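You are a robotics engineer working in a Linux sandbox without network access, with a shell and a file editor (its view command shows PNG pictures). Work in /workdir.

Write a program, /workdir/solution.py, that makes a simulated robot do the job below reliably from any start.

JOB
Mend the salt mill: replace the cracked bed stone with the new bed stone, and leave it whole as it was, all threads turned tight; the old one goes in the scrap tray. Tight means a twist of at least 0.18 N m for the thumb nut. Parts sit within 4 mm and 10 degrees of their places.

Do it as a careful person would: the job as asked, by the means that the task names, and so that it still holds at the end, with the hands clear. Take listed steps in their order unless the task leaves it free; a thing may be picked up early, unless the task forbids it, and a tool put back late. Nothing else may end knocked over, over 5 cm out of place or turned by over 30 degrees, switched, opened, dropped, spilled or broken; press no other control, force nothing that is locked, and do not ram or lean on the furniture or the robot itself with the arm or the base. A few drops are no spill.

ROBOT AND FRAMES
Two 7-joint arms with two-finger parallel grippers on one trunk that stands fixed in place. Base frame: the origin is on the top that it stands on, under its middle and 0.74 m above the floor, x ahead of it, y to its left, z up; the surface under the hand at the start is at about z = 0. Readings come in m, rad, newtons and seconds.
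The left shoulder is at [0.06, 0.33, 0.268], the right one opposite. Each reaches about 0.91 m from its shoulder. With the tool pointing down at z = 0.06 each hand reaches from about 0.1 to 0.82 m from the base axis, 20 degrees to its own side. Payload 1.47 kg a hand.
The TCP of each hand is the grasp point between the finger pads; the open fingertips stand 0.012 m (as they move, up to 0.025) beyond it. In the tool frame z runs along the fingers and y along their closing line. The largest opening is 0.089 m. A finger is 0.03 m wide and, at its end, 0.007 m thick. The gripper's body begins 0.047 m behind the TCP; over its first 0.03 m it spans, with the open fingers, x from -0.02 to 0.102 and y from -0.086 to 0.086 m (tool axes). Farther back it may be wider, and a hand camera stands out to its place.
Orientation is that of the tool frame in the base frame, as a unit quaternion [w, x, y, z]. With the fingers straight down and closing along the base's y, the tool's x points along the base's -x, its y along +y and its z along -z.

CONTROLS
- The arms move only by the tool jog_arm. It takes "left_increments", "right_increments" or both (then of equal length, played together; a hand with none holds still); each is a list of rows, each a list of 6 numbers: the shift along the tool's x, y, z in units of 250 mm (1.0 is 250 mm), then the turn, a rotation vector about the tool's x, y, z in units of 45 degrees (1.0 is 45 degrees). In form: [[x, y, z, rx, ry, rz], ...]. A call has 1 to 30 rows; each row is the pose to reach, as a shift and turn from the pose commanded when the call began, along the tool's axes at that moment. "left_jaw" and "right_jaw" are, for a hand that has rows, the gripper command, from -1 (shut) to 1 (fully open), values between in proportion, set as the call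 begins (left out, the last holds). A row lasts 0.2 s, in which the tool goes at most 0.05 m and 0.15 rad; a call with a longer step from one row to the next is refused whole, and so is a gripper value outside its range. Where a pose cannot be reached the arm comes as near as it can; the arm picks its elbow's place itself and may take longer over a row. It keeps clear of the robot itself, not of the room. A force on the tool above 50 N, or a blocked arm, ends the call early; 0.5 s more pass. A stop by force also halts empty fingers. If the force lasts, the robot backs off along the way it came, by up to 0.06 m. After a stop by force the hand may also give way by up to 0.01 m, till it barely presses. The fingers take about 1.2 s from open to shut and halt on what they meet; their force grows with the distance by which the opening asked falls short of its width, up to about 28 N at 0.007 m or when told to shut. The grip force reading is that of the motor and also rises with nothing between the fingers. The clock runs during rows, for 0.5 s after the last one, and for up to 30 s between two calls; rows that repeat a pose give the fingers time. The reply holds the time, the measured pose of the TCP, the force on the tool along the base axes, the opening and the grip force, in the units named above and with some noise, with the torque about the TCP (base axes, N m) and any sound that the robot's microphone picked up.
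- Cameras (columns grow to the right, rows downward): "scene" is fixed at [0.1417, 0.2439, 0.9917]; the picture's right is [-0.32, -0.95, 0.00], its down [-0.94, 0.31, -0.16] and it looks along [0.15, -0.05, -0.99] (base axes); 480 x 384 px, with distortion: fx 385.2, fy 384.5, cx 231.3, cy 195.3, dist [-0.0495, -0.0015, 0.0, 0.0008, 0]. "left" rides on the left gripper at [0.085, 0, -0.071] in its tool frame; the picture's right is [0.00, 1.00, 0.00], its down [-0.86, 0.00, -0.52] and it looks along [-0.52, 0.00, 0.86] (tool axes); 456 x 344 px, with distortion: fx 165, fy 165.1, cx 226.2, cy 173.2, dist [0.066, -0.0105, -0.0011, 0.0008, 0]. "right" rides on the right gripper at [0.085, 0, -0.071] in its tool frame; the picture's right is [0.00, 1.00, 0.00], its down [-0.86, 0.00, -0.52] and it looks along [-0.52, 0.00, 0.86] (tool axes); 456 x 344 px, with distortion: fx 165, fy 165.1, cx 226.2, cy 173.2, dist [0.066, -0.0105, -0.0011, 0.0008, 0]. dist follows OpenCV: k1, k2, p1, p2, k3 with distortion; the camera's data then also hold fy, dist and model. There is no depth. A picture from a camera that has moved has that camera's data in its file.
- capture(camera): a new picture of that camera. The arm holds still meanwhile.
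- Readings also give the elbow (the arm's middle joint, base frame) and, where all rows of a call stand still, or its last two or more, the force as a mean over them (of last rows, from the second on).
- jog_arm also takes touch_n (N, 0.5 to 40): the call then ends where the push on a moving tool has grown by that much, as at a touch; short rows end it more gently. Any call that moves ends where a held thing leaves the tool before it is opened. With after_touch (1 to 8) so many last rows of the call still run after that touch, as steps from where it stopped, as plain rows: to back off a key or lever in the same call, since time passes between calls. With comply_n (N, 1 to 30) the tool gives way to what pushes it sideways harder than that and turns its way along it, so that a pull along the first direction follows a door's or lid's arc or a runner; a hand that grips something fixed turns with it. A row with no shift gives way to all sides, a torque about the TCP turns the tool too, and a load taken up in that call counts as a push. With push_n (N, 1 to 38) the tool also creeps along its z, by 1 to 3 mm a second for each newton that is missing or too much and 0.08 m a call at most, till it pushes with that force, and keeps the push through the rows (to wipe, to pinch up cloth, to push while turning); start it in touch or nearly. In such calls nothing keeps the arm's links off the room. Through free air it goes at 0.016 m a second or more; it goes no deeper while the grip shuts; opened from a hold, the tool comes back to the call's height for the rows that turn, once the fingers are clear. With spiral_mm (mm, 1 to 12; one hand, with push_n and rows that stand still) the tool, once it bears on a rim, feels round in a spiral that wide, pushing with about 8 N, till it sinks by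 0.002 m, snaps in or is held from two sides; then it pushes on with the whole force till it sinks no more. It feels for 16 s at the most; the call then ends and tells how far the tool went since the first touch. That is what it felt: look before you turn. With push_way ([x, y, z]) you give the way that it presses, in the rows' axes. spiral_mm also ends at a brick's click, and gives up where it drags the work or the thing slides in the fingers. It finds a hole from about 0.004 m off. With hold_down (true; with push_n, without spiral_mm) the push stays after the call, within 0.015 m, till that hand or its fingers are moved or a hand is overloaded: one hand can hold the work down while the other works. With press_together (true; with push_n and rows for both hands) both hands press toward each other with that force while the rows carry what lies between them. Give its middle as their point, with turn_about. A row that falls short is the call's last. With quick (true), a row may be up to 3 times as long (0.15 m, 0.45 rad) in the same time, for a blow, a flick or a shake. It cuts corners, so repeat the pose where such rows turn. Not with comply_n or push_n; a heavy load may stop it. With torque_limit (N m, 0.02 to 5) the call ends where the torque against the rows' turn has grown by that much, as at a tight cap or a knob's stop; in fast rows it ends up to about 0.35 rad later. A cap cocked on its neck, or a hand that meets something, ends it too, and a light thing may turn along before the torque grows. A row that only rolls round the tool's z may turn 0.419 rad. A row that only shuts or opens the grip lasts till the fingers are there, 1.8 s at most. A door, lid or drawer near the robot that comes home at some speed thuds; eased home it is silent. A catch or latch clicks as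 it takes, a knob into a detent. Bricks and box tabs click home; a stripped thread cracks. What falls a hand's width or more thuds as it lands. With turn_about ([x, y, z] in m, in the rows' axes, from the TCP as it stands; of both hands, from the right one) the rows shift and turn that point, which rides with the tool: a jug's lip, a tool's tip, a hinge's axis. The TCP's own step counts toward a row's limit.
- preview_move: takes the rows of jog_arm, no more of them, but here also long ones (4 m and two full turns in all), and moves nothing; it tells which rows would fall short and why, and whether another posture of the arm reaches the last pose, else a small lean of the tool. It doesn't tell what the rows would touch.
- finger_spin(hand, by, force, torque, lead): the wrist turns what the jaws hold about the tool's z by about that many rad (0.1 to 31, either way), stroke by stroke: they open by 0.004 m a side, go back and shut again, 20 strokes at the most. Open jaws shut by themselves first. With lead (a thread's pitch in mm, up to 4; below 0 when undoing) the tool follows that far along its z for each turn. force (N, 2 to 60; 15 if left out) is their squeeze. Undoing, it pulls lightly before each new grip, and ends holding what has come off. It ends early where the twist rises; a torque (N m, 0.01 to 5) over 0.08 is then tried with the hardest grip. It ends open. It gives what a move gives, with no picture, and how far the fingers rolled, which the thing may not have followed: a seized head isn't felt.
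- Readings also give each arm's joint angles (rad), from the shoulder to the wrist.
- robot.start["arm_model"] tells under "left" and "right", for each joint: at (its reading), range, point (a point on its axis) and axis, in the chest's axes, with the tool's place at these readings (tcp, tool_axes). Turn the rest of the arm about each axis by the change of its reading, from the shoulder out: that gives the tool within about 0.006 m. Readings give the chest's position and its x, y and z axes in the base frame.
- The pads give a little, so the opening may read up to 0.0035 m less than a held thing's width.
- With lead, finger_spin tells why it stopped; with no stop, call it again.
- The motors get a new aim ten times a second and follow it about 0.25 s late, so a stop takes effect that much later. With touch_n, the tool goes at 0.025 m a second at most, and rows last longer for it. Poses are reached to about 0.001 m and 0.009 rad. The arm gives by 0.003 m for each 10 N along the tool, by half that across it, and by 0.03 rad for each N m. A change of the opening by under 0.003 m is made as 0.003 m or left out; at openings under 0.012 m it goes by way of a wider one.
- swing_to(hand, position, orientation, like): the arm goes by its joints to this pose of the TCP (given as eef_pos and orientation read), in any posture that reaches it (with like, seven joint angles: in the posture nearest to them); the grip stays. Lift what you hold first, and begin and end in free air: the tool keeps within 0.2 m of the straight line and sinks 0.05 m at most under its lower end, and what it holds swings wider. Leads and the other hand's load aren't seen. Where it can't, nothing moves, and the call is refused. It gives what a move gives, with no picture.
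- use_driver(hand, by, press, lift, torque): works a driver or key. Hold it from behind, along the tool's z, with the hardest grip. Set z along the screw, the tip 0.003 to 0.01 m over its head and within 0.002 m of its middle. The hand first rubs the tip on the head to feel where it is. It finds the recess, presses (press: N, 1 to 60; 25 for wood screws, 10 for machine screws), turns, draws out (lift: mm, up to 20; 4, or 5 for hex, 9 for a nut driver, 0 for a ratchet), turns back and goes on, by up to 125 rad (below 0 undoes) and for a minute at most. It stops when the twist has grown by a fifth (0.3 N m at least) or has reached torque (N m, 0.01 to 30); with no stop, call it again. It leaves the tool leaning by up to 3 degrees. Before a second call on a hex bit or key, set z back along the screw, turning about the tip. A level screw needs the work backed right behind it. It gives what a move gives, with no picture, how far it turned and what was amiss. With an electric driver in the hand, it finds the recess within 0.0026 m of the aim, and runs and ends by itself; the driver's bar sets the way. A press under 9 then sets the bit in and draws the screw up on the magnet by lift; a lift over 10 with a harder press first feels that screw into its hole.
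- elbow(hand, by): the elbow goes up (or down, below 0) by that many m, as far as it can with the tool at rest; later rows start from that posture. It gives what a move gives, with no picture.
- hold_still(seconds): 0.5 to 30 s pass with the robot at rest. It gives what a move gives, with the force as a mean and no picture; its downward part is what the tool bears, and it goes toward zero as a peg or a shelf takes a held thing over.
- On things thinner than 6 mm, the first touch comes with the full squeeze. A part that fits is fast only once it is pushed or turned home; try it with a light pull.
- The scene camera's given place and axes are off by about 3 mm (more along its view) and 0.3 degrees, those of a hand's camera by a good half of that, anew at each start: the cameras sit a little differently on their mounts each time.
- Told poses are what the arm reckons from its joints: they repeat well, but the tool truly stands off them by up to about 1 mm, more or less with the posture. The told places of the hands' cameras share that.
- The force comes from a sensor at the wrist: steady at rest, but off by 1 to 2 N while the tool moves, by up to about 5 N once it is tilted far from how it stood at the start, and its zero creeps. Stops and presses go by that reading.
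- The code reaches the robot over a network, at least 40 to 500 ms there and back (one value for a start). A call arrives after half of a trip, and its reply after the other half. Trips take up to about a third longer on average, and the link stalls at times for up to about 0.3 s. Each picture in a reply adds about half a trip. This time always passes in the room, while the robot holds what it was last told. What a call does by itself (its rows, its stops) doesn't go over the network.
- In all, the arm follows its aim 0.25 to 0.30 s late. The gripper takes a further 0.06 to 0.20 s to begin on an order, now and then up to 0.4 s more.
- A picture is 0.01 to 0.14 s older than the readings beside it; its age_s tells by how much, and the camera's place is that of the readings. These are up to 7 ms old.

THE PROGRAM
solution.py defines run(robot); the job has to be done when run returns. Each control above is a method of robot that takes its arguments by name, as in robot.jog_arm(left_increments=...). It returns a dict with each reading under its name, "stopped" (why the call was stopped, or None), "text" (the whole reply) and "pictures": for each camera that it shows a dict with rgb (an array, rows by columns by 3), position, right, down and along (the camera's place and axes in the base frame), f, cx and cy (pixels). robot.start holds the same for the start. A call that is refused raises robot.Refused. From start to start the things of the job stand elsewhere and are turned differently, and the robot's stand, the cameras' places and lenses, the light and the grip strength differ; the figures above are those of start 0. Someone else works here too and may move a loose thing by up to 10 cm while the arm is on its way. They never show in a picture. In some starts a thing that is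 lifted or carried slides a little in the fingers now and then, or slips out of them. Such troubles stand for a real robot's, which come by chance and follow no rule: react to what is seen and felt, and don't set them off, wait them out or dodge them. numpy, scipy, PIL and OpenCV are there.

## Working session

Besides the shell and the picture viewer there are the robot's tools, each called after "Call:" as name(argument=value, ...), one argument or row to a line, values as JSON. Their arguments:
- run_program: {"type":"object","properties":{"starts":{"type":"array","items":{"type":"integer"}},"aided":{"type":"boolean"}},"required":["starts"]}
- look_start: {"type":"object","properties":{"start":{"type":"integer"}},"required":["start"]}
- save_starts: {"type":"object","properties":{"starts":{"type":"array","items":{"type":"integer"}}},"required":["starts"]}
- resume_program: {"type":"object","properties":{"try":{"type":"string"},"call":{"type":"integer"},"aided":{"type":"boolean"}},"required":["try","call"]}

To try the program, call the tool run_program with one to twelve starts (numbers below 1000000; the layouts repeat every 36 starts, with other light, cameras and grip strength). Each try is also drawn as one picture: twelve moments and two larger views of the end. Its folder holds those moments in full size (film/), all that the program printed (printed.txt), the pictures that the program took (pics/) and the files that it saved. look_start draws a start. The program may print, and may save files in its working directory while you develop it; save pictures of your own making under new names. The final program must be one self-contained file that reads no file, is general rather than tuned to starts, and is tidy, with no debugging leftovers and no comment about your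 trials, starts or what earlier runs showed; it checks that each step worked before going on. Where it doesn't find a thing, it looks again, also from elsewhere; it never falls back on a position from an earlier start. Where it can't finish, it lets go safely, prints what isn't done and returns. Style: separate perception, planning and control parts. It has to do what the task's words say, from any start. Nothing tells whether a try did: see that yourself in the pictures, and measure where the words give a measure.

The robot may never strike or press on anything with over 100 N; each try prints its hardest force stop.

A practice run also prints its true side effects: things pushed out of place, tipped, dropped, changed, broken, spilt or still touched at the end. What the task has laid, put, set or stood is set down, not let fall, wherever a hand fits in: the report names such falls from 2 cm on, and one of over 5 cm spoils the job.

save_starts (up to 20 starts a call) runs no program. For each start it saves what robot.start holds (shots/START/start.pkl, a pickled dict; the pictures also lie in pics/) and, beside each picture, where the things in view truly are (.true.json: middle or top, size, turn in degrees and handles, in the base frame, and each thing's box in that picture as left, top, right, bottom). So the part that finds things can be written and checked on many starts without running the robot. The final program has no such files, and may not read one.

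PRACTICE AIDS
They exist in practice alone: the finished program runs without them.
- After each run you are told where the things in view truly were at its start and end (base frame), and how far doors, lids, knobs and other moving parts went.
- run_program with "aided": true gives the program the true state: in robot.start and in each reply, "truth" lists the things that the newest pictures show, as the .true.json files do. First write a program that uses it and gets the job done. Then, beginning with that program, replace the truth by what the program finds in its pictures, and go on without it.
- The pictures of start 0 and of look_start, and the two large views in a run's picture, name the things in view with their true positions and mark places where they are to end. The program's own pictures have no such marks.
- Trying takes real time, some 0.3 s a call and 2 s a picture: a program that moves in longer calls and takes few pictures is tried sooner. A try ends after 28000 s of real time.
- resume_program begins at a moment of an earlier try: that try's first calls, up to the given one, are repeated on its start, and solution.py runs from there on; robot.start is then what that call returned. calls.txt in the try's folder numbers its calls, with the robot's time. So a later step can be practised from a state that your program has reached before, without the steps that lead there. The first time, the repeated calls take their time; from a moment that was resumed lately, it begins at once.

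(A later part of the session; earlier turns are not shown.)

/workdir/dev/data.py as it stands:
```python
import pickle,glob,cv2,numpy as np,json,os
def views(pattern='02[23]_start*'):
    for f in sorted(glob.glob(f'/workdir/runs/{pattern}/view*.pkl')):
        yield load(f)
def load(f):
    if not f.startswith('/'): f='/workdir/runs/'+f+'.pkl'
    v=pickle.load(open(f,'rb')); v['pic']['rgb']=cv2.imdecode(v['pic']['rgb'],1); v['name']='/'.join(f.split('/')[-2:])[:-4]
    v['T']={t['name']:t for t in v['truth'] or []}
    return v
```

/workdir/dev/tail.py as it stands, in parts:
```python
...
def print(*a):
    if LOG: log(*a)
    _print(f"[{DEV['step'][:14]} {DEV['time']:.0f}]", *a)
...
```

```bash
cd /workdir; sed -n 330,660p src/d_control.py; cat dev/build.py; cat dev/tail.py
```

```text
                continue
            yield self.look()

    def survey_views(self):
        """Yields the first pictures, then views all round from where the hands stand, then from farther off."""
        yield [self.view(camera, picture) for camera, picture in self.robot.start['pictures'].items()]
        for _ in range(2):
            for _ in range(2):
                with suppress(Mishap):
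                    self.travel(at_height(self.arm.pose + [[0, 0, 0, 2 * np.pi / 3, 0]], 0.38), 0.38)
                    yield [self.look()]
            self.swap_arms()
        for _ in range(2):
            yield from ([view] for view in self.look_round(self.arm.chain.foot * [1, 0.3] + [0.2, 0]))
            self.swap_arms()

    def survey(self):
        self.overviews = []
        for views in self.survey_views():
            self.overviews += views
            if self.eyes.survey(self.overviews[-3:]):
                return
        raise Mishap('not all things were found')

    def search(self, find, middle):
        """Looks here, and then round about, until find gives a place."""
        for view in chain([self.look()], self.look_round(middle[:2])):
            place = find(view)
            if place is not None:
                return place
        raise Mishap('a thing could not be found')

    def get_ready(self):
        """Chooses the arm for the work, and measures the mill and that hand's camera in views from all sides."""
        room = self.room
        self.choose_arm()
        self.fitter = arm = self.arm
        self.travel(grasp_poses(NUT, room.places[NUT]), NUT.hover, ['mill'], opening=FULL_OPENING)
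        self.eyes.put_mill(self.search(lambda view: self.eyes.seek(MILL, [view]), room.mill))
        target = self.travel(grasp_poses(NUT, room.places[NUT]), NUT.hover, ['mill'])
        views = [self.look()]
        arm.move(at_height(target, SPINDLE_TOP + 0.03))
        low, high = arm.planner.spin_range(arm.q, arm.pose, hand_balls(FULL_OPENING))
        angles = (low + high) / 2 + min(high - low, 1.5 * np.pi) * np.linspace(0.5, -0.5, 4)
        for angle in np.diff(angles, prepend=0.0):
            arm.roll(angle)
            views.append(self.look())
        if not self.eyes.calibrate(views):
            raise Mishap('the mill could not be measured')
        self.bare = self.eyes.bare_table(self.overviews + views)

    # ---- taking parts -----------------------------------------------------------------------

    def find(self, part, view, near):
        return (self.eyes.find_fallen if part in self.fallen else self.eyes.find)(part, view, near)

    def locate(self, part, near):
        """Looks for a part where it should be, and failing that all about and lying anyhow."""
        def find(view):
            place = self.find(part, view, near)
            if place is None:
                self.fallen.add(part)
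                return self.eyes.find_fallen(part, view, near, 0.8)
            return place
        self.room.places[part] = self.search(find, near)

    def locate_tray(self):
        self.room.tray = self.search(lambda view: self.eyes.follow(TRAY, [view], self.room.tray), self.room.tray)

    def move(self, part, put):
        """Brings a part to where it is to go, from wherever an earlier attempt has left it."""
        try:
            for _ in range(5):
                if not self.arm.held:
                    self.take(part)
                if not self.arm.askew:
                    return put(part)
                self.lay_aside(part)
            raise Mishap(f'the {part.name} could not be stood up')
        except OutOfReach:
            if self.arm.held:
                self.lay_aside(part, for_other_arm=True)
            self.hand_over()
            raise

    def go_to_mill(self, targets, hover, extra_cost=0.0, opening=None):
        if self.arm is not self.fitter:
            raise OutOfReach(f'the {self.fitter.side} arm has to do the work on the mill')
        return self.travel(targets, hover, ['mill'], extra_cost, opening)

    def take(self, part):
        arm, room = self.arm, self.room
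        hover = part.hover
        if part not in room.places:
            self.fallen.add(part)
            arm.release(FULL_OPENING)
            self.locate(part, arm.let_go_at)
        if room.is_mounted(part):
            target = self.go_to_mill(grasp_poses(part, room.places[part]), hover, opening=part.opening)
            self.stance[part.seat, part.tilt] = target[3]
            arm.move(at_height(target, max(target[2] + 0.03, SPINDLE_TOP + 0.025)))
        else:
            target = self.close_in(part)
        if arm.feel(target, 5.0):
            raise Mishap(f'the fingers met something on their way to the {part.name}')
        if part is NUT and room.is_mounted(part):
            self.unscrew()
        else:
            arm.grip(part, room.places[part])
        mounted = room.is_mounted(part)
        del room.places[part]
        if not arm.askew:
            self.fallen.discard(part)
        arm.rise(hover, step=0.012 if mounted else 0.03)

    def close_in(self, part):
        """Brings the open fingers just over a part on the table, wherever it now is. Gives the pose to grip in."""
        arm, room = self.arm, self.room
        hover = part.hover
        for _ in range(5):
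            place = room.places[part]
            targets = taking_poses(part, place)
            target = self.travel(targets, hover, [part], self.onward_cost(part, targets[:, 3] - place[3]), part.opening)
            for near in (False, True):
                seen = self.find(part, self.look(), place)
                if seen is None:
                    arm.rise(hover)
                    self.locate(part, place)
                    break
                room.places[part] = place = seen
                planned, target = target, taking_poses(part, place, target[3:4])[0]
                change = np.linalg.norm((target - planned)[:3]) + 0.05 * np.abs(wrap(target - planned)[3:]).sum()
                if change > (0.010 if near else 0.020):
                    break
                if near:
                    arm.move(at_height(target, arm.position[2]))
                    return target
                arm.move(at_height(target, self.TOP_OF_THINGS + target[2]))
                if arm.feel(at_height(target, target[2] + 0.03), 5.0):
                    break
            arm.rise(hover)
        raise Mishap(f'the {part.name} could not be reached')

    def seat_poses(self, part, hold):
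        """Poses that put a held part on its seat, and a cost for each that favours its turn as it was."""
        count = part.fits or 24
        turns = wrap(np.arange(count) * 2 * np.pi / count)
        poses = grasp_poses(part, at_height(self.room.mill, part.seat), self.room.mill[3] + turns - hold[3], hold[:3])
        if part in (HOPPER, RUNNER):
            return poses, 3.0 * (np.abs(turns) > 0.1)
        return poses, 0.3 * np.abs(wrap(poses[:, 3] - self.stance.get((part.seat, part.tilt), poses[:, 3])))

    def onward_cost(self, part, turns):
        """For grips at these turns to a part: what it will cost to put it back on the mill as it was."""
        if part not in (HOPPER, RUNNER):
            return 0.0
        poses = grasp_poses(part, at_height(self.room.mill, part.seat), self.room.mill[3] + turns)
        cost, _ = self.arm.planner.stances(poses, part.hover, hand_balls(part.opening), ['mill'])
        return np.minimum(cost, 4.0) + 0.2 * np.abs(wrap(poses[:, 3] - self.stance.get((part.seat, 0.0), 0.0)))

    # ---- putting parts down -----------------------------------------------------------------

    def check_hold(self, view):
        """Sees how the part lies in the fingers now."""
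        arm = self.arm
        seen = self.eyes.find_held(arm.held, view, arm.held_place, arm.pose[3])
        if seen is not None:
            arm.held_place = seen
        return seen is not None

    def set_down(self, target, floor):
        """Lowers the held part until it stands at a height, and lets go of it."""
        arm, part = self.arm, self.arm.held
        down = at_height(target, floor + arm.depth)
        arm.move(at_height(down, down[2] + self.TOP_OF_THINGS))
        if not arm.feel(at_height(down, down[2] - 0.008), 3.0) or arm.position[2] > down[2] + 0.008:
            raise Mishap(f'the {part.name} did not come to stand where it should')
        place = arm.held_place
        self.room.places[part] = place if lean_of(place) > np.pi / 4 else np.r_[place[:2], floor, place[3], 0, 0]
        arm.release(part.opening)
        arm.rise(part.hover)

    def lay_aside(self, part, for_other_arm=False):
        arm = self.arm
        spots, costs = arm.planner.spots(part, self.bare, (self.other if for_other_arm else self.fitter).chain.foot)
        if not len(spots):
            raise Mishap('no free spot is known')
        yaws = arm.pose[3] + np.arange(6) * np.pi / 3
        middle = placed(SHAPES[part].middle[None], arm.hold)[0]
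        targets = np.array([[*spot - (turn_z(yaw) @ middle)[:2], arm.depth, yaw, arm.tilt] for spot in spots for yaw in yaws])
        costs = np.repeat(costs, len(yaws))
        if arm.tilt > part.tilt:   # it has to be taken again from above
            costs += arm.planner.stances(targets * [1, 1, 1, 1, 0], part.hover, hand_balls(part.opening))[0]
        target = self.travel(targets, part.hover, extra_cost=costs)
        spot = target[:3] + turn_z(target[3]) @ middle
        self.bare = self.bare[np.linalg.norm(self.bare[:, :2] - spot[:2], axis=1) > 0.03]        # each is tried once
        view = self.look()
        if not arm.askew:
            self.check_hold(view)
        if not self.eyes.is_bare(view, spot, part.footprint + 0.012):
            raise Mishap('the spot is no longer free')
        self.set_down(target, 0.0)

    def scrap(self, part):
        arm, room = self.arm, self.room
        targets = grasp_poses(part, at_height(room.tray, TRAY_FLOOR), offset=arm.hold[:3])
        costs, _ = arm.planner.stances(targets, part.hover, arm.hand(), ['tray'])
        upright = at_height(targets, part.hover) * [1, 1, 1, 1, 0]         # so that the part does not hide the tray
        self.travel(upright, part.hover, extra_cost=costs)
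        self.locate_tray()
        targets = grasp_poses(part, at_height(room.tray, TRAY_FLOOR), offset=arm.hold[:3])
        self.set_down(self.travel(targets, part.hover, ['tray']), TRAY_FLOOR)
        self.locate_tray()
        self.locate(part, room.places.pop(part))
        if not room.is_scrapped(part):
            raise Mishap(f'the {part.name} is not in the tray')

    def lower_on_spindle(self, part, seat):
        """Slides the held part down the spindle until its underside is at a height."""
        arm = self.arm
        targets, costs = self.seat_poses(part, arm.hold)
        yaw = self.go_to_mill(targets, part.hover, costs)[3]
        arm.askew = True           # unless it goes down
        if not self.check_hold(self.look()) or lean_of(arm.held_place) > LEVEL:
            raise Mishap(f'the {part.name} does not lie level in the fingers')
        if part.fits:
            yaw -= wrap(part.fits * (yaw + arm.hold[3] - self.room.mill[3])) / part.fits
        target = grasp_poses(part, at_height(self.room.mill, seat), [yaw], arm.hold[:3])[0]
        arm.move(at_height(target, SPINDLE_TOP + 0.008 - arm.hold[2]))
        for _ in range(4):
            arm.feel(at_height(target, target[2] - 0.004))
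            if arm.position[2] < target[2] + 0.0035:
                return
            arm.search_hole(6.0)
            if arm.position[2] < target[2] + 0.002:
                return
            target[:2] = arm.position[:2]
        raise Mishap(f'the {part.name} did not go down the spindle')

    def mount(self, part):
        self.lower_on_spindle(part, part.seat)
        self.arm.release(part.opening)
        self.arm.rise(part.hover, step=0.025)
        self.locate(part, self.arm.let_go_at)
        if not self.room.is_seated(part):
            raise Mishap(f'the {part.name} is not on its seat')

    # ---- the thumb nut ----------------------------------------------------------------------

    def spin_range(self):
        low, high = self.arm.planner.spin_range(self.arm.q, self.arm.pose, hand_balls(NUT.width + 0.010))
        if high - low < 1.0:
            raise Mishap('there is no room to turn the nut')
        return low, high

    def regrip_nut(self, angle, turns_up):
        """Lets go of the nut, turns the hand and takes the nut again, so many turns above its seat."""
        arm = self.arm
        place = at_height(self.room.mill, NUT.seat + PITCH * np.clip(turns_up, 0, self.THREAD_TURNS))
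        arm.release(NUT.width + 0.010)
        arm.roll(angle)
        arm.move(grasp_poses(NUT, place, [arm.pose[3]])[0])
        arm.grip(NUT, place)

    def unscrew(self):
        """Turns the nut off its thread, and ends holding it."""
        arm, turns = self.arm, (self.room.places[NUT][2] - NUT.seat) / PITCH
        while turns < 2.5 * self.THREAD_TURNS:
            low, high = self.spin_range()
            left = 2 * np.pi * max(self.THREAD_TURNS + 0.3 - turns, 0.6)
            stroke = left / np.ceil(left / (high - low))
            self.regrip_nut((low + high - stroke) / 2, turns)
            made, stopped = arm.roll(stroke, PITCH)
            if stopped or made < stroke / 2:
                raise Mishap('the nut could not be turned')
            turns += made / (2 * np.pi)
            self.room.places[NUT][2] = NUT.seat + PITCH * min(turns, self.THREAD_TURNS)
            if turns > self.THREAD_TURNS:
                held_at = arm.pose
                if not arm.feel(at_height(held_at, held_at[2] + 0.006), 6.0):
                    return
                arm.move(held_at)
        raise Mishap('the nut did not come off')

    def screw_on(self, part):
        """Runs the nut down its thread, then turns it slowly until it twice withstands the full twist."""
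        arm = self.arm
        self.lower_on_spindle(part, part.seat + THREAD_LENGTH + 0.0007)
        self.room.places[part] = at_height(self.room.mill, part.seat + THREAD_LENGTH)
        turns, stops = 0.0, 0
        for _ in range(40):
            low, _ = self.spin_range()
            if stops:
                made, stopped = arm.roll(max(low, -2.8), PITCH, 0.1, torque_limit=0.28)
            else:
                made, stopped = arm.roll(low, PITCH, torque_limit=0.16)
            turns, stops = turns - made / (2 * np.pi), stops + stopped
            self.room.places[part][2] = part.seat + PITCH * max(self.THREAD_TURNS - turns, 0)
            if stops == 3 or turns > 2 * self.THREAD_TURNS:
                break
            low, high = self.spin_range()
            self.regrip_nut(np.clip(low + 3.0, 0, high) if stops else high, self.THREAD_TURNS - turns)
        arm.release(part.opening)
        if stops < 3 or turns < self.THREAD_TURNS - 1:
            raise Mishap('the nut did not come tight at the end of its thread')
        arm.rise(part.hover)
        self.locate(part, arm.let_go_at)
        if not self.room.is_seated(part):
            raise Mishap(f'the {part.name} is not on its seat')


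def run(robot):
    job = Job(robot)
    steps = job.steps()
    for done, (_, step) in enumerate(steps):
        if not job.attempt(step):
            job.give_up()
            print('Not done:', '; '.join(name for name, _ in steps[done:]))
            return
    print('The mill is mended, and the cracked stone lies in the scrap tray.')
"""build.py [stub] [final] [last=N] [resume=run:step] [hook=file]"""
import sys,os,glob
a=dict((x.split('=')+[1])[:2] for x in sys.argv[1:]); R=lambda f: open('/workdir/'+f).read()
s=R('src/a_head.py')+(R('src/b_see.py') if os.path.exists('/workdir/src/b_see.py') else '')+R('src/c_plan.py')+R('src/d_control.py')
if 'final' not in a:
    res=None
    if 'resume' in a:
        r,k=a['resume'].split(':'); res=(glob.glob(f'/workdir/runs/{r}*')[0],int(k))
        line=[l for l in open(res[0]+'/log.txt') if l.startswith(f'== step {k} ')][0]; t=float(line.split(' at ')[1].split()[0])
        print(res[0],line.strip(),[l.strip() for l in open(res[0]+'/calls.txt') if abs(float(l.split()[1])-t)<0.11])
    s+=f"\nCALL_LIMIT={a.get('calls',650)}; TIME_LIMIT={a.get('secs',2400)}; LAST_STEP={a.get('last',99)}; RESUME={res!r}\n"
    if 'stub' in a: s+=R('dev/stub.py')+'\nEyes=StubEyes\n'
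    s+=R('dev/tail.py')
    if 'hook' in a: s+=R(a['hook'])
open('/workdir/solution.py','w').write(s); compile(s,'solution.py','exec')
# ---- dev: watchdog, log, snapshots
import pickle, time, os, io
np.set_printoptions(precision=4, suppress=True, linewidth=200)
_print = print
LOG = open('log.txt', 'w') if not globals().get('FAKE') else None
def log(*a):
    if LOG: _print(*a, file=LOG, flush=True)
    else: _print(*a)
def print(*a):
    if LOG: log(*a)
    _print(f"[{DEV['step'][:14]} {DEV['time']:.0f}]", *a)
DEV = dict(truth=None, n=0, step='', job=None, pics=0, time=0.0)
class Watchdog(BaseException): pass
class Proxy:
    def __init__(s, robot):
        s.r = robot; s.start = robot.start; s.Refused = robot.Refused; DEV['truth'] = robot.start.get('truth')
    def __getattr__(s, name):
        f = getattr(s.r, name)
        def call(**kw):
            DEV['n'] += 1
            if DEV['n'] > CALL_LIMIT or time.time() - DEV['t0'] > TIME_LIMIT: raise Watchdog()
            try: r = f(**kw)
            except s.r.Refused as e:
                log('  REFUSED', name, e); raise
            h = kw.get('hand') or kw.get('camera') or ('left' if 'left_increments' in kw else 'right')
            if h == 'scene': h = 'left'
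            opts = {k: (np.round(v, 2).tolist() if not isinstance(v, str) else v) for k, v in kw.items() if 'increments' not in k and k not in ('hand', 'camera', 'position', 'orientation', 'like', 'push_way')}
            rows = len(kw.get(h + '_increments', []))
            extra = [l for l in r['text'].split('\n') if l and not l.startswith(('right_', 'chest', 'left_', 'left joints', 'right joints', 'time', 'picture'))]
            if name == 'preview_move':
                if 'fall short' in r['text']: log('  preview:', r['text'][:300])
                return r
            if name != 'capture':
                DEV['time'] = r['time']
                R = Rotation.from_quat(np.roll(r[h + '_orientation'], -1)).as_matrix()
                log(f"  {r['time']:6.1f} {name[:7]} {h[0]} n={rows} {opts or ''} p={r[h + '_eef_pos']} yaw={np.degrees(np.arctan2(-R[0, 1], R[1, 1])):.0f} F={r[h + '_force']} Tz={r[h + '_wrist_torque'][2]} g={r[h + '_finger_gap']} q={np.round(r[h + '_joint angles'], 1).tolist()}", *[l.split('; the commanded')[0].replace('stopped in ', '')[:200] for l in extra])
            if name == 'capture':
                DEV['truth'] = r.get('truth'); job = DEV['job']; a = job.arm
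                pic = dict(r['pictures'][kw['camera']]); pic['rgb'] = cv2.imencode('.png', pic['rgb'])[1]
                rec = dict(pic=pic, camera=kw['camera'], truth=r.get('truth'), step=DEV['step'], time=DEV['time'], pose=a.pose, gap=a.gap, held=a.held and a.held.name,
                           held_place=a.held_place if a.held else None, balls=np.vstack([a.balls(), job.other.balls()]), places={p.name: v.copy() for p, v in job.room.places.items()},
                           error=job.eyes.errors[kw['camera']].copy(), mill=job.room.mill, tray=job.room.tray, leaflet=job.room.leaflet, caller=[f.name for f in __import__('traceback').extract_stack()[-6:-1]])
                DEV['pics'] += 1
                pickle.dump(rec, open(f"view{DEV['pics']:03d}.pkl", 'wb'))
                log('        view', DEV['pics'])
            return r
        return call
PARTS_BY_NAME = {k: v for k, v in list(globals().items()) if isinstance(v, Part)}
class Saver(pickle.Pickler):
    def persistent_id(s, o):
        if isinstance(o, Proxy): return ('robot', '')
        if isinstance(o, View): return ('global', 'CALL_LIMIT')
        if isinstance(o, Part): return ('global', [k for k, v in PARTS_BY_NAME.items() if v is o][0])
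        if isinstance(o, type) and globals().get(o.__name__) is o and o.__module__ == Job.__module__: return ('global', o.__name__)
class Loader(pickle.Unpickler):
    def persistent_load(s, i): return s.robot if i[0] == 'robot' else globals()[i[1]]
def logged(cls, name):
    f = getattr(cls, name)
    def g(self, *a, **k):
        t0 = time.process_time(); r = f(self, *a, **k)
        log(f'      {name}', *[x.name for x in a if isinstance(x, Part)], '->', r if r is None or isinstance(r, (bool, np.bool_)) else np.r_[np.round(r[:3] * 1000, 1), np.round(np.degrees(r[3:]), 1)].tolist(), f'ev {DEV.get("ev", 0):.2f} {time.process_time() - t0:.1f}s'); DEV['ev'] = 0
        return r
    setattr(cls, name, g)
_evidence = evidence
def evidence(*a):
    e = _evidence(*a); DEV['ev'] = max(DEV.get('ev', 0), e); return e
for _n in ('seek', 'find', 'find_held', 'calibrate', 'is_bare', 'find_fallen'):
    if hasattr(Eyes, _n): logged(Eyes, _n)
def run(robot):
    DEV['t0'] = time.time()
    robot = Proxy(robot); first = 0
    if RESUME:
        l = Loader(open(RESUME[0] + f'/snap{RESUME[1]:02d}.pkl', 'rb')); l.robot = robot; job = l.load(); first = RESUME[1]
        if not hasattr(job, 'fallen'): job.fallen = set()
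    else:
        job = Job(robot)
        st = dict(robot.start); pickle.dump(st, open('start.pkl', 'wb'))
    DEV['job'] = job
    if 'HOOK' in globals(): HOOK(job)
    steps = job.steps()
    try:
        for k, (name, step) in enumerate(steps):
            if k < first: continue
            if k >= LAST_STEP: return
            log(f'== step {k} {name} at {DEV["time"]} s, real {time.time() - DEV["t0"]:.0f} s, cpu {time.process_time():.0f} s, calls {DEV["n"]}'); DEV['step'] = name
            Saver(open(f'snap{k:02d}.pkl', 'wb')).dump(job)
            if not job.attempt(step):
                job.give_up(); print('Not done:', name); return
        print(f'DONE at {DEV["time"]} s, real {time.time() - DEV["t0"]:.0f} s, cpu {time.process_time():.0f} s, calls {DEV["n"]}')
    except Watchdog:
        print('WATCHDOG')
    except Exception:
        print(__import__('traceback').format_exc()[-900:])
```

```bash
cd /workdir; python3 dev/build.py; cat dev/vw.py; cat dev/h_flip.py; cat dev/t10.py; ls runs/034_start101 runs/033_start101 | head -80
```

```text
"""vw.py run/viewNNN ... : pictures with the believed things drawn in"""
exec(open('/workdir/dev/see.py').read())
def room_of(v):
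    r=Room(); r.mill,r.tray,r.leaflet=v['mill'],v['tray'],v['leaflet']; r.places={BY_NAME[n]:p for n,p in v['places'].items()}; return r
def setup(name):
    v=load(name); w=mkview(v,v['error'].copy()); return v,w,Eyes(room_of(v))
if __name__=='__main__':
    ims=[]
    for name in sys.argv[1:]:
        v,w,eyes=setup(name); th=eyes.things([w])
        ims.append(overlay(w,v['pic']['rgb'],th,size=456,others=th)[56:400])
    sheet(ims,'dev/v.png',3)

def flipped(part, place):
    return place_of(place[:3] + 2 * part.barrel[0][2] * axes_of(place)[:, 2], axes_of(place) @ np.diag([1., -1, -1]))
def shoot(job, part, near):
    job.room.places.pop(part, None); DEV['step'] = 'shoot ' + part.name; was = near; found = None; near = placed(SHAPES[part].middle[None], near)[0]; near = np.r_[near, 0, 0, 0]
    for h, dy, off in ((0.26, 0, 0.15), (0.167, 1.2, 0), (0.075 + 0.03 * (part is HOPPER), 0, 0)):
        yaws_ = job.arm.pose[3] + dy + np.linspace(-1, 1, 7) * (h > 0.15)
        with suppress(Mishap):
            if h > 0.15: job.travel(np.array([[*(near[:2] - off * turn_z(y)[:2, 0]), h, y, 0] for y in yaws_]), h, opening=FULL_OPENING)
            else: job.arm.move(at_height(job.arm.pose, h))
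            f = job.eyes.find_fallen(part, job.look(), near); found = found if f is None else f
    job.arm.rise(0.167); job.room.places[part] = was if found is None else found
    return found
def tip(job, part, place):
    arm = job.arm; DEV['step'] = 'tip ' + part.name
    if part is CRANK:
        centre = placed(part.barrel[0][None], place)[0]
        targets = np.array([[*centre[:2], 0.037, place[3] + k * np.pi / 2, -0.17] for k in (1, -1)])
        targets[:, :2] += (turn_z(targets[:, 3]) @ [-0.009, 0, 0])[:, :2]
    else: targets = taking_poses(part, flipped(part, place))
    t = job.travel(targets, part.hover, [part], opening=part.opening)
    arm.move(at_height(t, t[2] + 0.05)); arm.feel(t, 5.0)
    arm.grip(part, flipped(part, place)); arm.held_place = place; del job.room.places[part]; arm.rise(part.hover)
    job.lay_aside(part); return job.room.places[part]
def collect(job):
    for part in FLIP:
        try:
            if part is OLD_STONE:
                job.take(part); job.lay_aside(part); shoot(job, part, job.room.places[part])
            place = job.room.places[part]
            if part is NEW_STONE: job.close_in(part); job.arm.rise(0.17); place = job.room.places[part]
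            guess = tip(job, part, place)
            seen = shoot(job, part, guess)
            if part not in (CRANK, OLD_STONE):
                if seen is not None:
                    if axes_of(seen)[:, 2] @ axes_of(guess)[:, 2] < 0: seen = place_of(seen[:3] + 2 * part.barrel[0][2] * axes_of(seen)[:, 2], axes_of(seen) @ np.diag([1., -1, -1]))
                    guess = seen
                job.room.places[part] = guess
                shoot(job, part, tip(job, part, guess))
        except Mishap as m:
            print('failed', part.name, m); job.back_off()
            if job.arm.held: return
def HOOK(job):
    steps = job.steps(); Job.steps = lambda self: steps[:6] + [('collect', partial(collect, job))]
FLIP=(RUNNER,NEW_STONE,OLD_STONE,HOPPER)
exec(open('/workdir/dev/vw.py').read().split("if __name__")[0])
ims=[]; R=float(os.environ.get('R',0.16))
for name in sys.argv[1:]:
    v,w,eyes=setup(name); part=next(p for p in TRUE_NAME if p.name in v['step']); t=v['T'].get(TRUE_NAME[part]); sh=SHAPES[part]; eyes.room.places.pop(part,None); o=eyes.things([w],sh)
    if v['held'] or t is None: continue
    near=np.r_[t['centre'],0,0,0]; t0=time.time(); b=eyes.find_fallen(part,w,near,R)
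    print(name,part.name[:7],'z %.2f'%v['pose'][2],'true yaw',t['yaw'],'tilt',t['tilt'],'->',None if b is None else (((placed(sh.middle[None],b)[0]-near[:3])*1000).round(0).tolist(),np.degrees(wrap(b[3:])).round(0).tolist(),round(float(evidence(sh,b,[w],o)),2)),'%.1fs'%(time.time()-t0))
    ims.append(overlay(w,v['pic']['rgb'],[(sh,b)] if b is not None and not os.environ.get('RAW') else [],near[:3],max(0.025,part.footprint*1.6),220))
sheet(ims,'dev/v.png',6)
runs/033_start101:
calls.txt
film
film.png
log.txt
pics
printed.txt
snap06.pkl
solution.py
view001.pkl
view002.pkl
view003.pkl
view004.pkl
view005.pkl
view006.pkl
view007.pkl
view008.pkl

runs/034_start101:
calls.txt
film
film.png
log.txt
pics
printed.txt
snap06.pkl
solution.py
view001.pkl
view002.pkl
view003.pkl
view004.pkl
view005.pkl
view006.pkl
view007.pkl
view008.pkl
view009.pkl
view010.pkl
view011.pkl
view012.pkl
view013.pkl
view014.pkl
view015.pkl
view016.pkl
view017.pkl
view018.pkl
view019.pkl
view020.pkl
view021.pkl
view022.pkl
```

Call:
run_program(
  starts=[104,105],
)

```text
start 104: the program ran to its end; ended at 481 s after 283 calls; force stops 0; side effects: none; picture: runs/035_start104/film.png
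truly, at the start (base frame, m): new bed stone middle [0.238, 0.108, 0.01], turned 175.0 degrees; runner stone middle [0.24, 0.25, 0.056], turned -90.0 degrees; wooden hopper middle [0.24, 0.25, 0.057], turned -90.0 degrees; mill crank middle [0.24, 0.215, 0.106], turned -90.0 degrees; thumb nut middle [0.24, 0.25, 0.108], turned -90.0 degrees; scrap top [0.202, -0.111, 0.004], turned -65.0 degrees; leaflet middle [0.531, 0.197, 0.133], turned -88.0 degrees; scrap tray middle [0.202, -0.111, 0.01], turned -65.0 degrees; salt crock middle [0.52, 0.52, 0.059], turned -90.0 degrees
truly, at the end (base frame, m): new bed stone middle [0.241, 0.249, 0.036], turned -142.0 degrees; runner stone middle [0.24, 0.25, 0.056], turned -92.0 degrees; wooden hopper middle [0.24, 0.251, 0.057], turned -90.0 degrees; mill crank middle [0.24, 0.215, 0.105], turned -90.0 degrees; thumb nut middle [0.24, 0.25, 0.107], turned 73.0 degrees; cracked bed stone middle [0.201, -0.111, 0.014], turned -125.0 degrees; scrap top [0.202, -0.111, 0.004], turned -65.0 degrees; scrap tray middle [0.202, -0.111, 0.01], turned -65.0 degrees; leaflet middle [0.531, 0.197, 0.133], turned -88.0 degrees
[take the hand  481] DONE at 481.3 s, real 488 s, cpu 28 s, calls 283

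start 105: the program ran to its end; ended at 604 s after 319 calls; force stops 0; side effects: none; picture: runs/035_start105/film.png
truly, at the start (base frame, m): new bed stone middle [0.368, 0.191, 0.01], turned 87.0 degrees; runner stone middle [0.34, 0.35, 0.056], turned -90.0 degrees; wooden hopper middle [0.34, 0.35, 0.057], turned -90.0 degrees; mill crank middle [0.34, 0.315, 0.106], turned -90.0 degrees; thumb nut middle [0.34, 0.35, 0.108], turned -90.0 degrees; scrap top [0.287, -0.007, 0.004], turned -60.0 degrees; scrap tray middle [0.287, -0.007, 0.01], turned -60.0 degrees; leaflet middle [0.565, 0.251, 0.133], turned -104.0 degrees
truly, at the end (base frame, m): runner stone middle [0.34, 0.35, 0.056], turned -91.0 degrees; wooden hopper middle [0.34, 0.35, 0.057], turned -84.0 degrees; mill crank middle [0.34, 0.315, 0.105], turned -90.0 degrees; thumb nut middle [0.34, 0.35, 0.107], turned -6.0 degrees; cracked bed stone middle [0.286, -0.008, 0.014], turned 15.0 degrees; scrap top [0.287, -0.007, 0.004], turned -60.0 degrees; leaflet middle [0.565, 0.251, 0.133], turned -104.0 degrees; salt crock middle [0.62, 0.62, 0.059], turned -90.0 degrees
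[fit the crank 382] Mishap: the crank left the fingers.
[fit the crank 414] Mishap: the crank left the fingers.
[take the hand  604] DONE at 603.9 s, real 619 s, cpu 53 s, calls 319
```

```bash
cd /workdir; cat dev/log.sh; grep -n "== step" runs/035_start105/log.txt | tail -5; awk '/== step 10 /,/== step 11 /' runs/035_start105/log.txt | cut -c1-200 | sed 's/q=\[.*\]//' 
```

```text
# log.sh run [from-step] [to-step]: compact log
awk -v a="${2:-0}" -v b="${3:-99}" '/^== step/{k=$3} k>=a && k<=b' runs/$1*/log.txt | sed -E "s/; the commanded[^s]*.*//; s/ q=\[[^]]*\]//; s/'(left|right)_jaw'/jaw/; s/jog_arm //; s/'name': //; s/'size': \[[^]]*\], //; s/, 'foot_top_z.*//; s/stopped in //; s/the force on the tool changed by as much as was asked/TOUCH/" | cut -c1-230
154:== step 8 fit the runner stone at 297.0 s, real 298 s, cpu 20 s, calls 157
184:== step 9 fit the hopper at 335.7 s, real 333 s, cpu 23 s, calls 185
205:== step 10 fit the crank at 366.5 s, real 363 s, cpu 24 s, calls 205
261:== step 11 screw the thumb nut tight at 476.5 s, real 476 s, cpu 50 s, calls 256
323:== step 12 take the hand clear at 600.9 s, real 617 s, cpu 52 s, calls 317
== step 10 fit the crank at 366.5 s, real 363 s, cpu 24 s, calls 205
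   370.8 jog_arm l n=12 {'left_jaw': -0.19} p=[0.4714, 0.6003, 0.1667] yaw=-30 F=[-0.2, 0.1, 0.3] Tz=0.02 g=0.036 
        view 28
      find crank -> [441.4, 616.9, 0.0, -30.0, 0.0, 0.0] ev 0.85 0.2s
   372.9 jog_arm l n=2  p=[0.4688, 0.6018, 0.0963] yaw=-30 F=[0.0, 0.7, 0.1] Tz=0.01 g=0.036 
   375.3 jog_arm l n=8 {'touch_n': 5.0} p=[0.468, 0.6008, 0.0565] yaw=-30 F=[0.0, 0.1, 0.2] Tz=0.01 g=0.036 
        view 29
      find crank -> [441.9, 616.6, 0.0, -29.8, 0.0, 0.0] ev 0.84 0.2s
   376.9 jog_arm l n=1  p=[0.4692, 0.6012, 0.0568] yaw=-30 F=[-0.1, 0.1, 0.1] Tz=0.01 g=0.036 
   378.9 jog_arm l n=6 {'touch_n': 5.0} p=[0.469, 0.6012, 0.0269] yaw=-30 F=[-0.1, 0.0, 0.0] Tz=0.01 g=0.036 
   380.6 jog_arm l n=1 {'left_jaw': -1.0} p=[0.469, 0.6011, 0.0266] yaw=-30 F=[0.0, 0.1, 0.0] Tz=0.01 g=0.0139 
   382.0 jog_arm l n=5  p=[0.4695, 0.6013, 0.1183] yaw=-30 F=[0.7, 0.2, 0.5] Tz=0.0 g=0.0  row 4 (left hand): the held thing left the tool
Mishap: the crank left the fingers.
   383.8 jog_arm l n=1 {'left_jaw': 0.04} p=[0.4698, 0.6013, 0.1181] yaw=-30 F=[-0.1, 0.1, -0.1] Tz=0.01 g=0.0456 
   385.6 jog_arm l n=5  p=[0.4692, 0.601, 0.1669] yaw=-30 F=[-0.1, 0.0, -0.2] Tz=0.0 g=0.0456 
   387.4 jog_arm l n=1 {'left_jaw': 1.0} p=[0.4693, 0.6011, 0.1669] yaw=-30 F=[-0.1, 0.1, -0.3] Tz=0.01 g=0.0888 
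        view 30
      find_fallen crank -> [438.5, 617.6, 0.0, -12.2, 0.0, 0.0] ev 0.86 3.1s
   392.8 jog_arm l n=3 {'left_jaw': -0.19} p=[0.4687, 0.611, 0.167] yaw=-12 F=[-0.2, 0.1, 0.0] Tz=0.0 g=0.0355 
        view 31
      find_fallen crank -> [438.6, 617.4, 0.0, -12.4, 0.0, 0.0] ev 0.86 4.6s
   399.4 jog_arm l n=2  p=[0.469, 0.6114, 0.0977] yaw=-12 F=[0.0, 0.3, 0.1] Tz=0.01 g=0.0355 
   402.0 jog_arm l n=9 {'touch_n': 5.0} p=[0.4687, 0.6111, 0.0564] yaw=-12 F=[0.1, 0.0, 0.1] Tz=0.01 g=0.0355 
        view 32
      find_fallen crank -> [439.3, 617.8, 0.0, -12.4, 0.0, 0.0] ev 0.83 4.8s
   408.2 jog_arm l n=1  p=[0.4697, 0.6112, 0.0566] yaw=-13 F=[0.0, -0.1, 0.0] Tz=0.01 g=0.0355 
   410.2 jog_arm l n=6 {'touch_n': 5.0} p=[0.4693, 0.6112, 0.027] yaw=-13 F=[-0.1, 0.0, -0.1] Tz=0.0 g=0.0355 
   412.0 jog_arm l n=1 {'left_jaw': -1.0} p=[0.4695, 0.6113, 0.0271] yaw=-13 F=[-0.3, -0.1, 0.0] Tz=0.0 g=0.0139 
   413.6 jog_arm l n=5  p=[0.4696, 0.6109, 0.1532] yaw=-13 F=[-0.5, 0.1, 0.3] Tz=0.0 g=0.0  row 5 (left hand): the held thing left the tool
Mishap: the crank left the fingers.
   415.3 jog_arm l n=1 {'left_jaw': 0.04} p=[0.4696, 0.6111, 0.1531] yaw=-13 F=[-0.1, -0.1, -0.1] Tz=0.01 g=0.0464 
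   416.5 jog_arm l n=2  p=[0.4695, 0.611, 0.1666] yaw=-13 F=[-0.1, -0.2, -0.2] Tz=0.0 g=0.0464 
   418.4 jog_arm l n=1 {'left_jaw': 1.0} p=[0.4695, 0.611, 0.1668] yaw=-13 F=[-0.1, -0.1, -0.1] Tz=0.0 g=0.0888 
        view 33
      find_fallen crank -> [423.7, 624.3, 0.0, 338.7, 0.0, 0.0] ev 0.88 3.0s
   423.9 jog_arm l n=2 {'left_jaw': -0.19} p=[0.4529, 0.6128, 0.1674] yaw=-21 F=[0.1, -0.2, -0.1] Tz=0.0 g=0.0355 
        view 34
      find_fallen crank -> [424.0, 624.4, 0.0, 338.8, 0.0, 0.0] ev 0.84 3.1s
   428.9 jog_arm l n=2  p=[0.4532, 0.6129, 0.0972] yaw=-21 F=[0.0, 0.1, 0.3] Tz=0.01 g=0.0355 
   432.3 jog_arm l n=9 {'touch_n': 5.0} p=[0.4535, 0.6129, 0.0585] yaw=-21 F=[-0.3, -0.2, 0.1] Tz=0.0 g=0.0355 
        view 35
      find_fallen crank -> [424.4, 624.6, 0.0, 338.9, 0.0, 0.0] ev 0.84 6.5s
   441.0 jog_arm l n=1  p=[0.4531, 0.6129, 0.058] yaw=-21 F=[0.1, -0.3, 0.2] Tz=0.0 g=0.0355 
   443.2 jog_arm l n=7 {'touch_n': 5.0} p=[0.4531, 0.6136, 0.0269] yaw=-21 F=[0.1, 0.0, 0.1] Tz=0.01 g=0.0355 
   444.8 jog_arm l n=1 {'left_jaw': -1.0} p=[0.4533, 0.6137, 0.0271] yaw=-21 F=[-0.1, 0.0, 0.9] Tz=0.02 g=0.0139 
   446.6 jog_arm l n=5  p=[0.4531, 0.6139, 0.1669] yaw=-21 F=[0.0, -0.2, -1.0] Tz=0.0 g=0.0139 
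   449.8 jog_arm l n=9  p=[0.3393, 0.3185, 0.1684] yaw=-90 F=[0.2, 0.0, -0.9] Tz=0.01 g=0.0139 
        view 36
      find_held crank -> [339.6, 348.2, 140.9, -89.7, 0.0, 0.0] ev 0.82 0.0s
   451.6 jog_arm l n=1  p=[0.339, 0.3195, 0.1519] yaw=-90 F=[0.1, -0.1, -0.8] Tz=0.01 g=0.0139 
   454.0 jog_arm l n=9 {'touch_n': 4.0} p=[0.3399, 0.3186, 0.1242] yaw=-90 F=[0.0, -0.2, -0.8] Tz=0.01 g=0.0139  row 8 (left hand): the force on the tool changed
   473.1 jog_arm l n=2 {'push_n': 6.0, 'spiral_mm': 4} p=[0.3399, 0.3175, 0.1139] yaw=-91 F=[-0.2, -3.8, 3.1] Tz=0.0 g=0.0139  the left tool went since the first
   475.1 jog_arm l n=1 {'left_jaw': -0.19} p=[0.3399, 0.3175, 0.1139] yaw=-90 F=[0.0, -0.3, -0.1] Tz=0.01 g=0.0364 
   476.5 jog_arm l n=3  p=[0.3398, 0.3182, 0.1654] yaw=-90 F=[-0.1, -0.4, -0.1] Tz=0.01 g=0.0364 
        view 37
      find crank -> [339.7, 348.5, 84.4, -90.1, 0.0, 0.0] ev 0.76 0.2s
== step 11 screw the thumb nut tight at 476.5 s, real 476 s, cpu 50 s, calls 256
```

View /workdir/runs/035_start105/film.png

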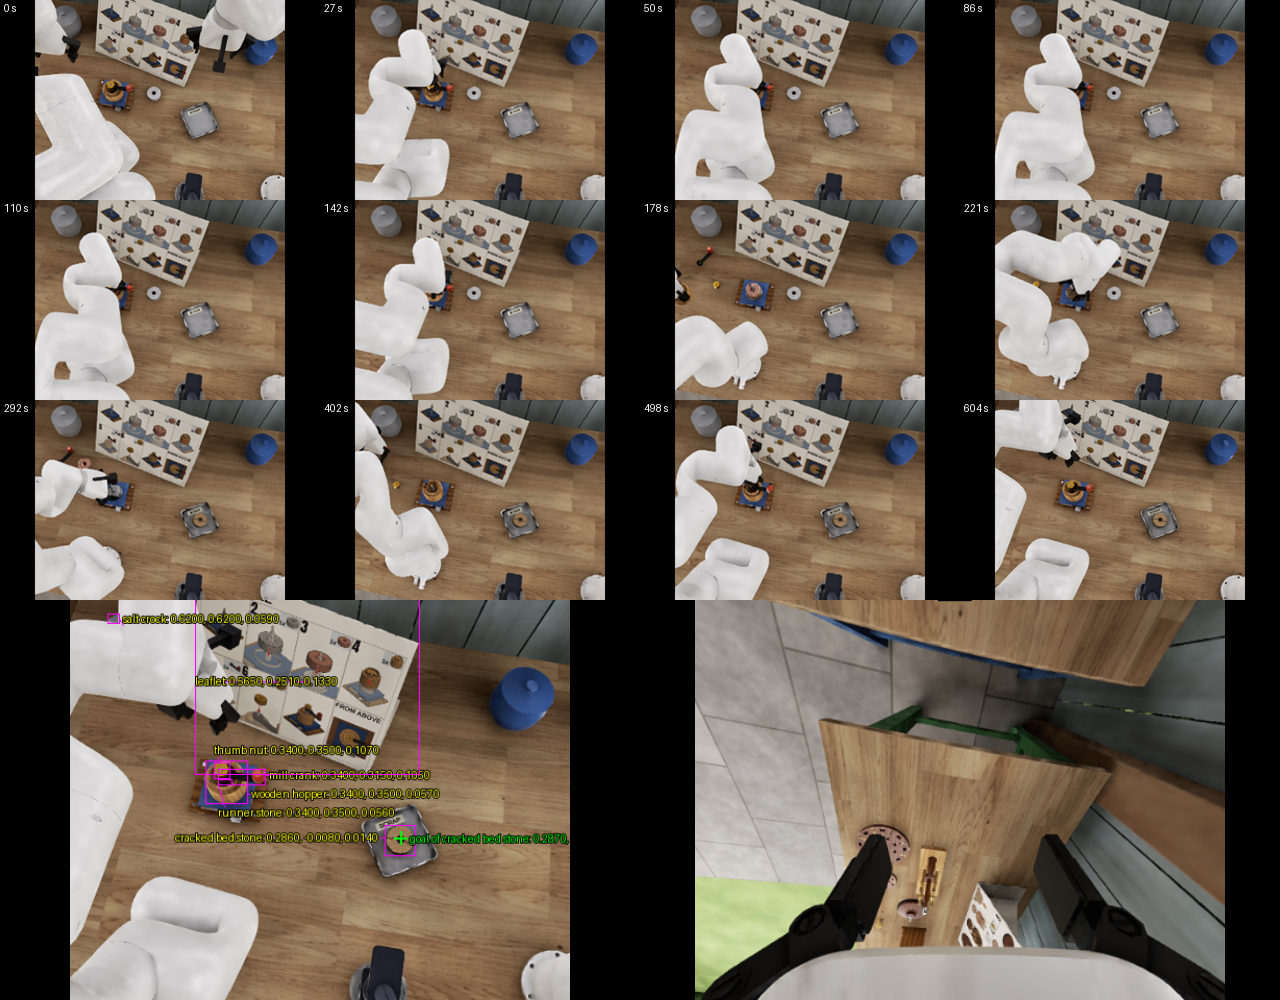

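```bash
cd /workdir; export OMP_NUM_THREADS=1 OPENBLAS_NUM_THREADS=1; cat dev/see.py | head -60; python3 - <<'E'
import pickle,glob
for r in ('031','032','033','034'):
    for f in sorted(glob.glob(f'/workdir/runs/{r}_start101/view*.pkl')):
        v=pickle.load(open(f,'rb')); print(r,f[-7:-4],v['step'],'z%.2f'%v['pose'][2],v['held'],v['caller'][-3:-1], 'T' if v['truth'] else '-')
E
```

```text
import sys,time,warnings; sys.path.insert(0,'/workdir/dev'); warnings.simplefilter('ignore')
exec(open('/workdir/src/a_head.py').read()+open('/workdir/src/b_see.py').read()+open('/workdir/src/c_plan.py').read())
from data import *
from cam import sheet,proj
np.set_printoptions(precision=3,suppress=True,linewidth=200)
TRUE_NAME = {NUT: 'thumb nut', CRANK: 'mill crank', HOPPER: 'wooden hopper', RUNNER: 'runner stone', OLD_STONE: 'cracked bed stone', NEW_STONE: 'new bed stone'}
BY_NAME={p.name:p for p in TRUE_NAME}
def true_place(t, part=None):
    p = np.array([*t['centre'], np.radians(t['yaw']),0,0]); p[2] -= t['size'][2] / 2
    if part is CRANK:
        tl = np.radians(t['tilt']); p[:2] -= (0.0345 + 0.018 * np.sin(tl)) * turn_z(p[3])[:2, 0]; p[2] += 0.0345 * np.sin(tl); p[4]=tl
    if t['name']=='leaflet': p[3]+=np.pi/2; p[:2]-=0.0965*turn_z(p[3])[:2,0]
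    return p
def hand_of(pose,gap): return fingers(gap),place_of(pose[:3],attitude(pose))
def mkview(v,error=None):
    return View(v['pic'],np.zeros(6) if error is None else error,v['balls'],hand_of(v['pose'],v['gap']) if v['camera']!='scene' else None,v['held'] and (SHAPES[BY_NAME[v['held']]],np.r_[v['held_place'],0,0][:6]))
def overlay(view,rgb,things,centre=None,half=None,size=400,others=(),edges=True,gamma=1.0,flip=True):
    if centre is None: uv=view.size/2; r=view.size[0]/2
    else:
        uv=view.pixels(np.array(centre,float)); r=np.linalg.norm(view.pixels(centre+half*view.told[1][:,0])-uv)
    s=size/2/r; sg=-1 if view.focal[0]<250 and flip else 1; M=np.array([[sg*s,0,size/2-sg*s*uv[0]],[0,sg*s,size/2-sg*s*uv[1]]]); im=cv2.warpAffine(rgb,M,(size,size),flags=cv2.INTER_CUBIC)
    im=(255*(im/255.)**gamma).astype(np.uint8)
    to=lambda p: tuple(np.round((M@np.r_[p,1])*16).clip(-1e6,1e6).astype(int).tolist())
    for shape,place in things:
        m=view.outline(shape,place,[o for o in others if o[0] is not shape])
        for a,d in zip(shape.marks[m],shape.runs[m]):
            p=view.pixels(placed(np.array([a-0.3*d,a+0.3*d]),place)); cv2.line(im,to(p[0]),to(p[1]),(0,255,0),1,cv2.LINE_AA,4)
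    return im
def lift(z): return np.array([0,0,z,0,0,0.])
def others_of(v,skip=None):
    o=[(SHAPES[BY_NAME[n]],np.r_[p,0,0][:6]) for n,p in v['places'].items() if BY_NAME[n] is not skip]
    if v['held'] and BY_NAME[v['held']] is not skip: o.append((SHAPES[BY_NAME[v['held']]],np.r_[v['held_place'],0,0][:6]))
    return o
def shot(s):
    st=pickle.load(open(f'/workdir/shots/{s}/start.pkl','rb')); T={}
    for f in glob.glob(f'/workdir/shots/{s}/pics/*.true.json'): T.update({t['name']:t for t in json.load(open(f))['things']})
    chest=np.array(st['chest position']); balls=[]; hands={}
    for side in ('left','right'):
        c=Chain(st['arm_model'][side],chest); balls.append(c.balls(np.array(st[side+'_joint angles'])[None],hand_balls(0.0888))[0])
        balls.append(np.array([[*c.foot,z,0.06] for z in (0.02,0.08,0.14,0.2,0.26)]))
        hands[side]=fingers(0.0888),place_of(st[side+'_eef_pos'],Rotation.from_quat(np.roll(st[side+'_orientation'],-1)).as_matrix())
    balls.append(np.array([[0,0,0.03,0.04],[0.05,0,0.1,0.025],[0,0,0.1,0.03],[-0.08,0,0.1,0.03]]+[[-0.25*(z-0.11),0,z,0.018] for z in np.arange(0.14,0.9,0.03)]))
    balls=np.vstack(balls)
    return st,T,[View(p,np.zeros(6),balls,hands.get(c)) for c,p in st['pictures'].items()]
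RUNS=sorted({f.split('/')[-2] for f in glob.glob('/workdir/runs/02[23]*/view001.pkl')})
MOUNT_SLACK=np.diag([0.002]*3+[0.004]*3)
FLAT=np.eye(6)[[0,1,3]]
GAUGE=Shape(0.004,'blue',*BASE.bodies,*SHAPES[NUT].raised(NUT.seat))
def calibrate(V):
    C=[v for v in V if v['caller'][-2]=='get_ready']; err=np.zeros(6); W=[mkview(v,err) for v in C]
    m=np.r_[C[0]['mill'],0,0][:6]; o=[(SHAPES[p],m+lift(p.seat)) for p in (CRANK,HOPPER)]
    r=fit(GAUGE,m,FLAT*[[0.01],[0.01],[0.05]],W,o,(6,4,3,2,2),MOUNT_SLACK)
    return err,r,m,W,C
032 001 tip thumb nut z0.17 thumb nut ['tip', 'lay_aside'] T
032 002 shoot thumb nut z0.07 None ['collect', 'shoot'] T
032 003 tip crank z0.17 crank ['tip', 'lay_aside'] T
032 004 shoot crank z0.26 None ['collect', 'shoot'] T
032 005 shoot crank z0.17 None ['collect', 'shoot'] T
032 006 shoot crank z0.08 None ['collect', 'shoot'] T
032 007 tip hopper z0.18 hopper ['tip', 'lay_aside'] T
032 008 shoot hopper z0.26 None ['collect', 'shoot'] T
032 009 shoot hopper z0.17 None ['collect', 'shoot'] T
032 010 shoot hopper z0.10 None ['collect', 'shoot'] T
032 011 tip hopper z0.18 hopper ['tip', 'lay_aside'] T
033 001 tip thumb nut z0.17 thumb nut ['tip', 'lay_aside'] T
033 002 shoot thumb nut z0.26 None ['collect', 'shoot'] T
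033 003 shoot thumb nut z0.17 None ['collect', 'shoot'] T
033 004 shoot thumb nut z0.08 None ['collect', 'shoot'] T
033 005 tip thumb nut z0.17 thumb nut ['tip', 'lay_aside'] T
033 006 shoot thumb nut z0.26 None ['collect', 'shoot'] T
033 007 shoot thumb nut z0.17 None ['collect', 'shoot'] T
033 008 shoot thumb nut z0.08 None ['collect', 'shoot'] T
034 001 tip runner stone z0.17 runner stone ['tip', 'lay_aside'] T
034 002 shoot runner stone z0.26 None ['collect', 'shoot'] T
034 003 shoot runner stone z0.17 None ['collect', 'shoot'] T
034 004 shoot runner stone z0.07 None ['collect', 'shoot'] T
034 005 tip runner stone z0.17 runner stone ['tip', 'lay_aside'] T
034 006 shoot runner stone z0.26 None ['collect', 'shoot'] -
034 007 shoot runner stone z0.17 None ['collect', 'shoot'] -
034 008 shoot runner stone z0.08 None ['collect', 'shoot'] -
034 009 shoot runner stone z0.17 None ['collect', 'close_in'] -
034 010 shoot runner stone z0.06 None ['collect', 'close_in'] -
034 011 tip new bed stone z0.17 new bed stone ['tip', 'lay_aside'] -
034 012 shoot new bed stone z0.26 None ['collect', 'shoot'] -
034 013 shoot new bed stone z0.17 None ['collect', 'shoot'] -
034 014 shoot new bed stone z0.07 None ['collect', 'shoot'] -
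034 015 tip new bed stone z0.17 cracked bed stone ['collect', 'lay_aside'] -
034 016 shoot cracked bed stone z0.26 None ['collect', 'shoot'] -
034 017 shoot cracked bed stone z0.17 None ['collect', 'shoot'] -
034 018 shoot cracked bed stone z0.07 None ['collect', 'shoot'] -
034 019 tip cracked bed stone z0.17 cracked bed stone ['tip', 'lay_aside'] -
034 020 shoot cracked bed stone z0.26 None ['collect', 'shoot'] -
034 021 shoot cracked bed stone z0.17 None ['collect', 'shoot'] -
034 022 shoot cracked bed stone z0.08 None ['collect', 'shoot'] -
```

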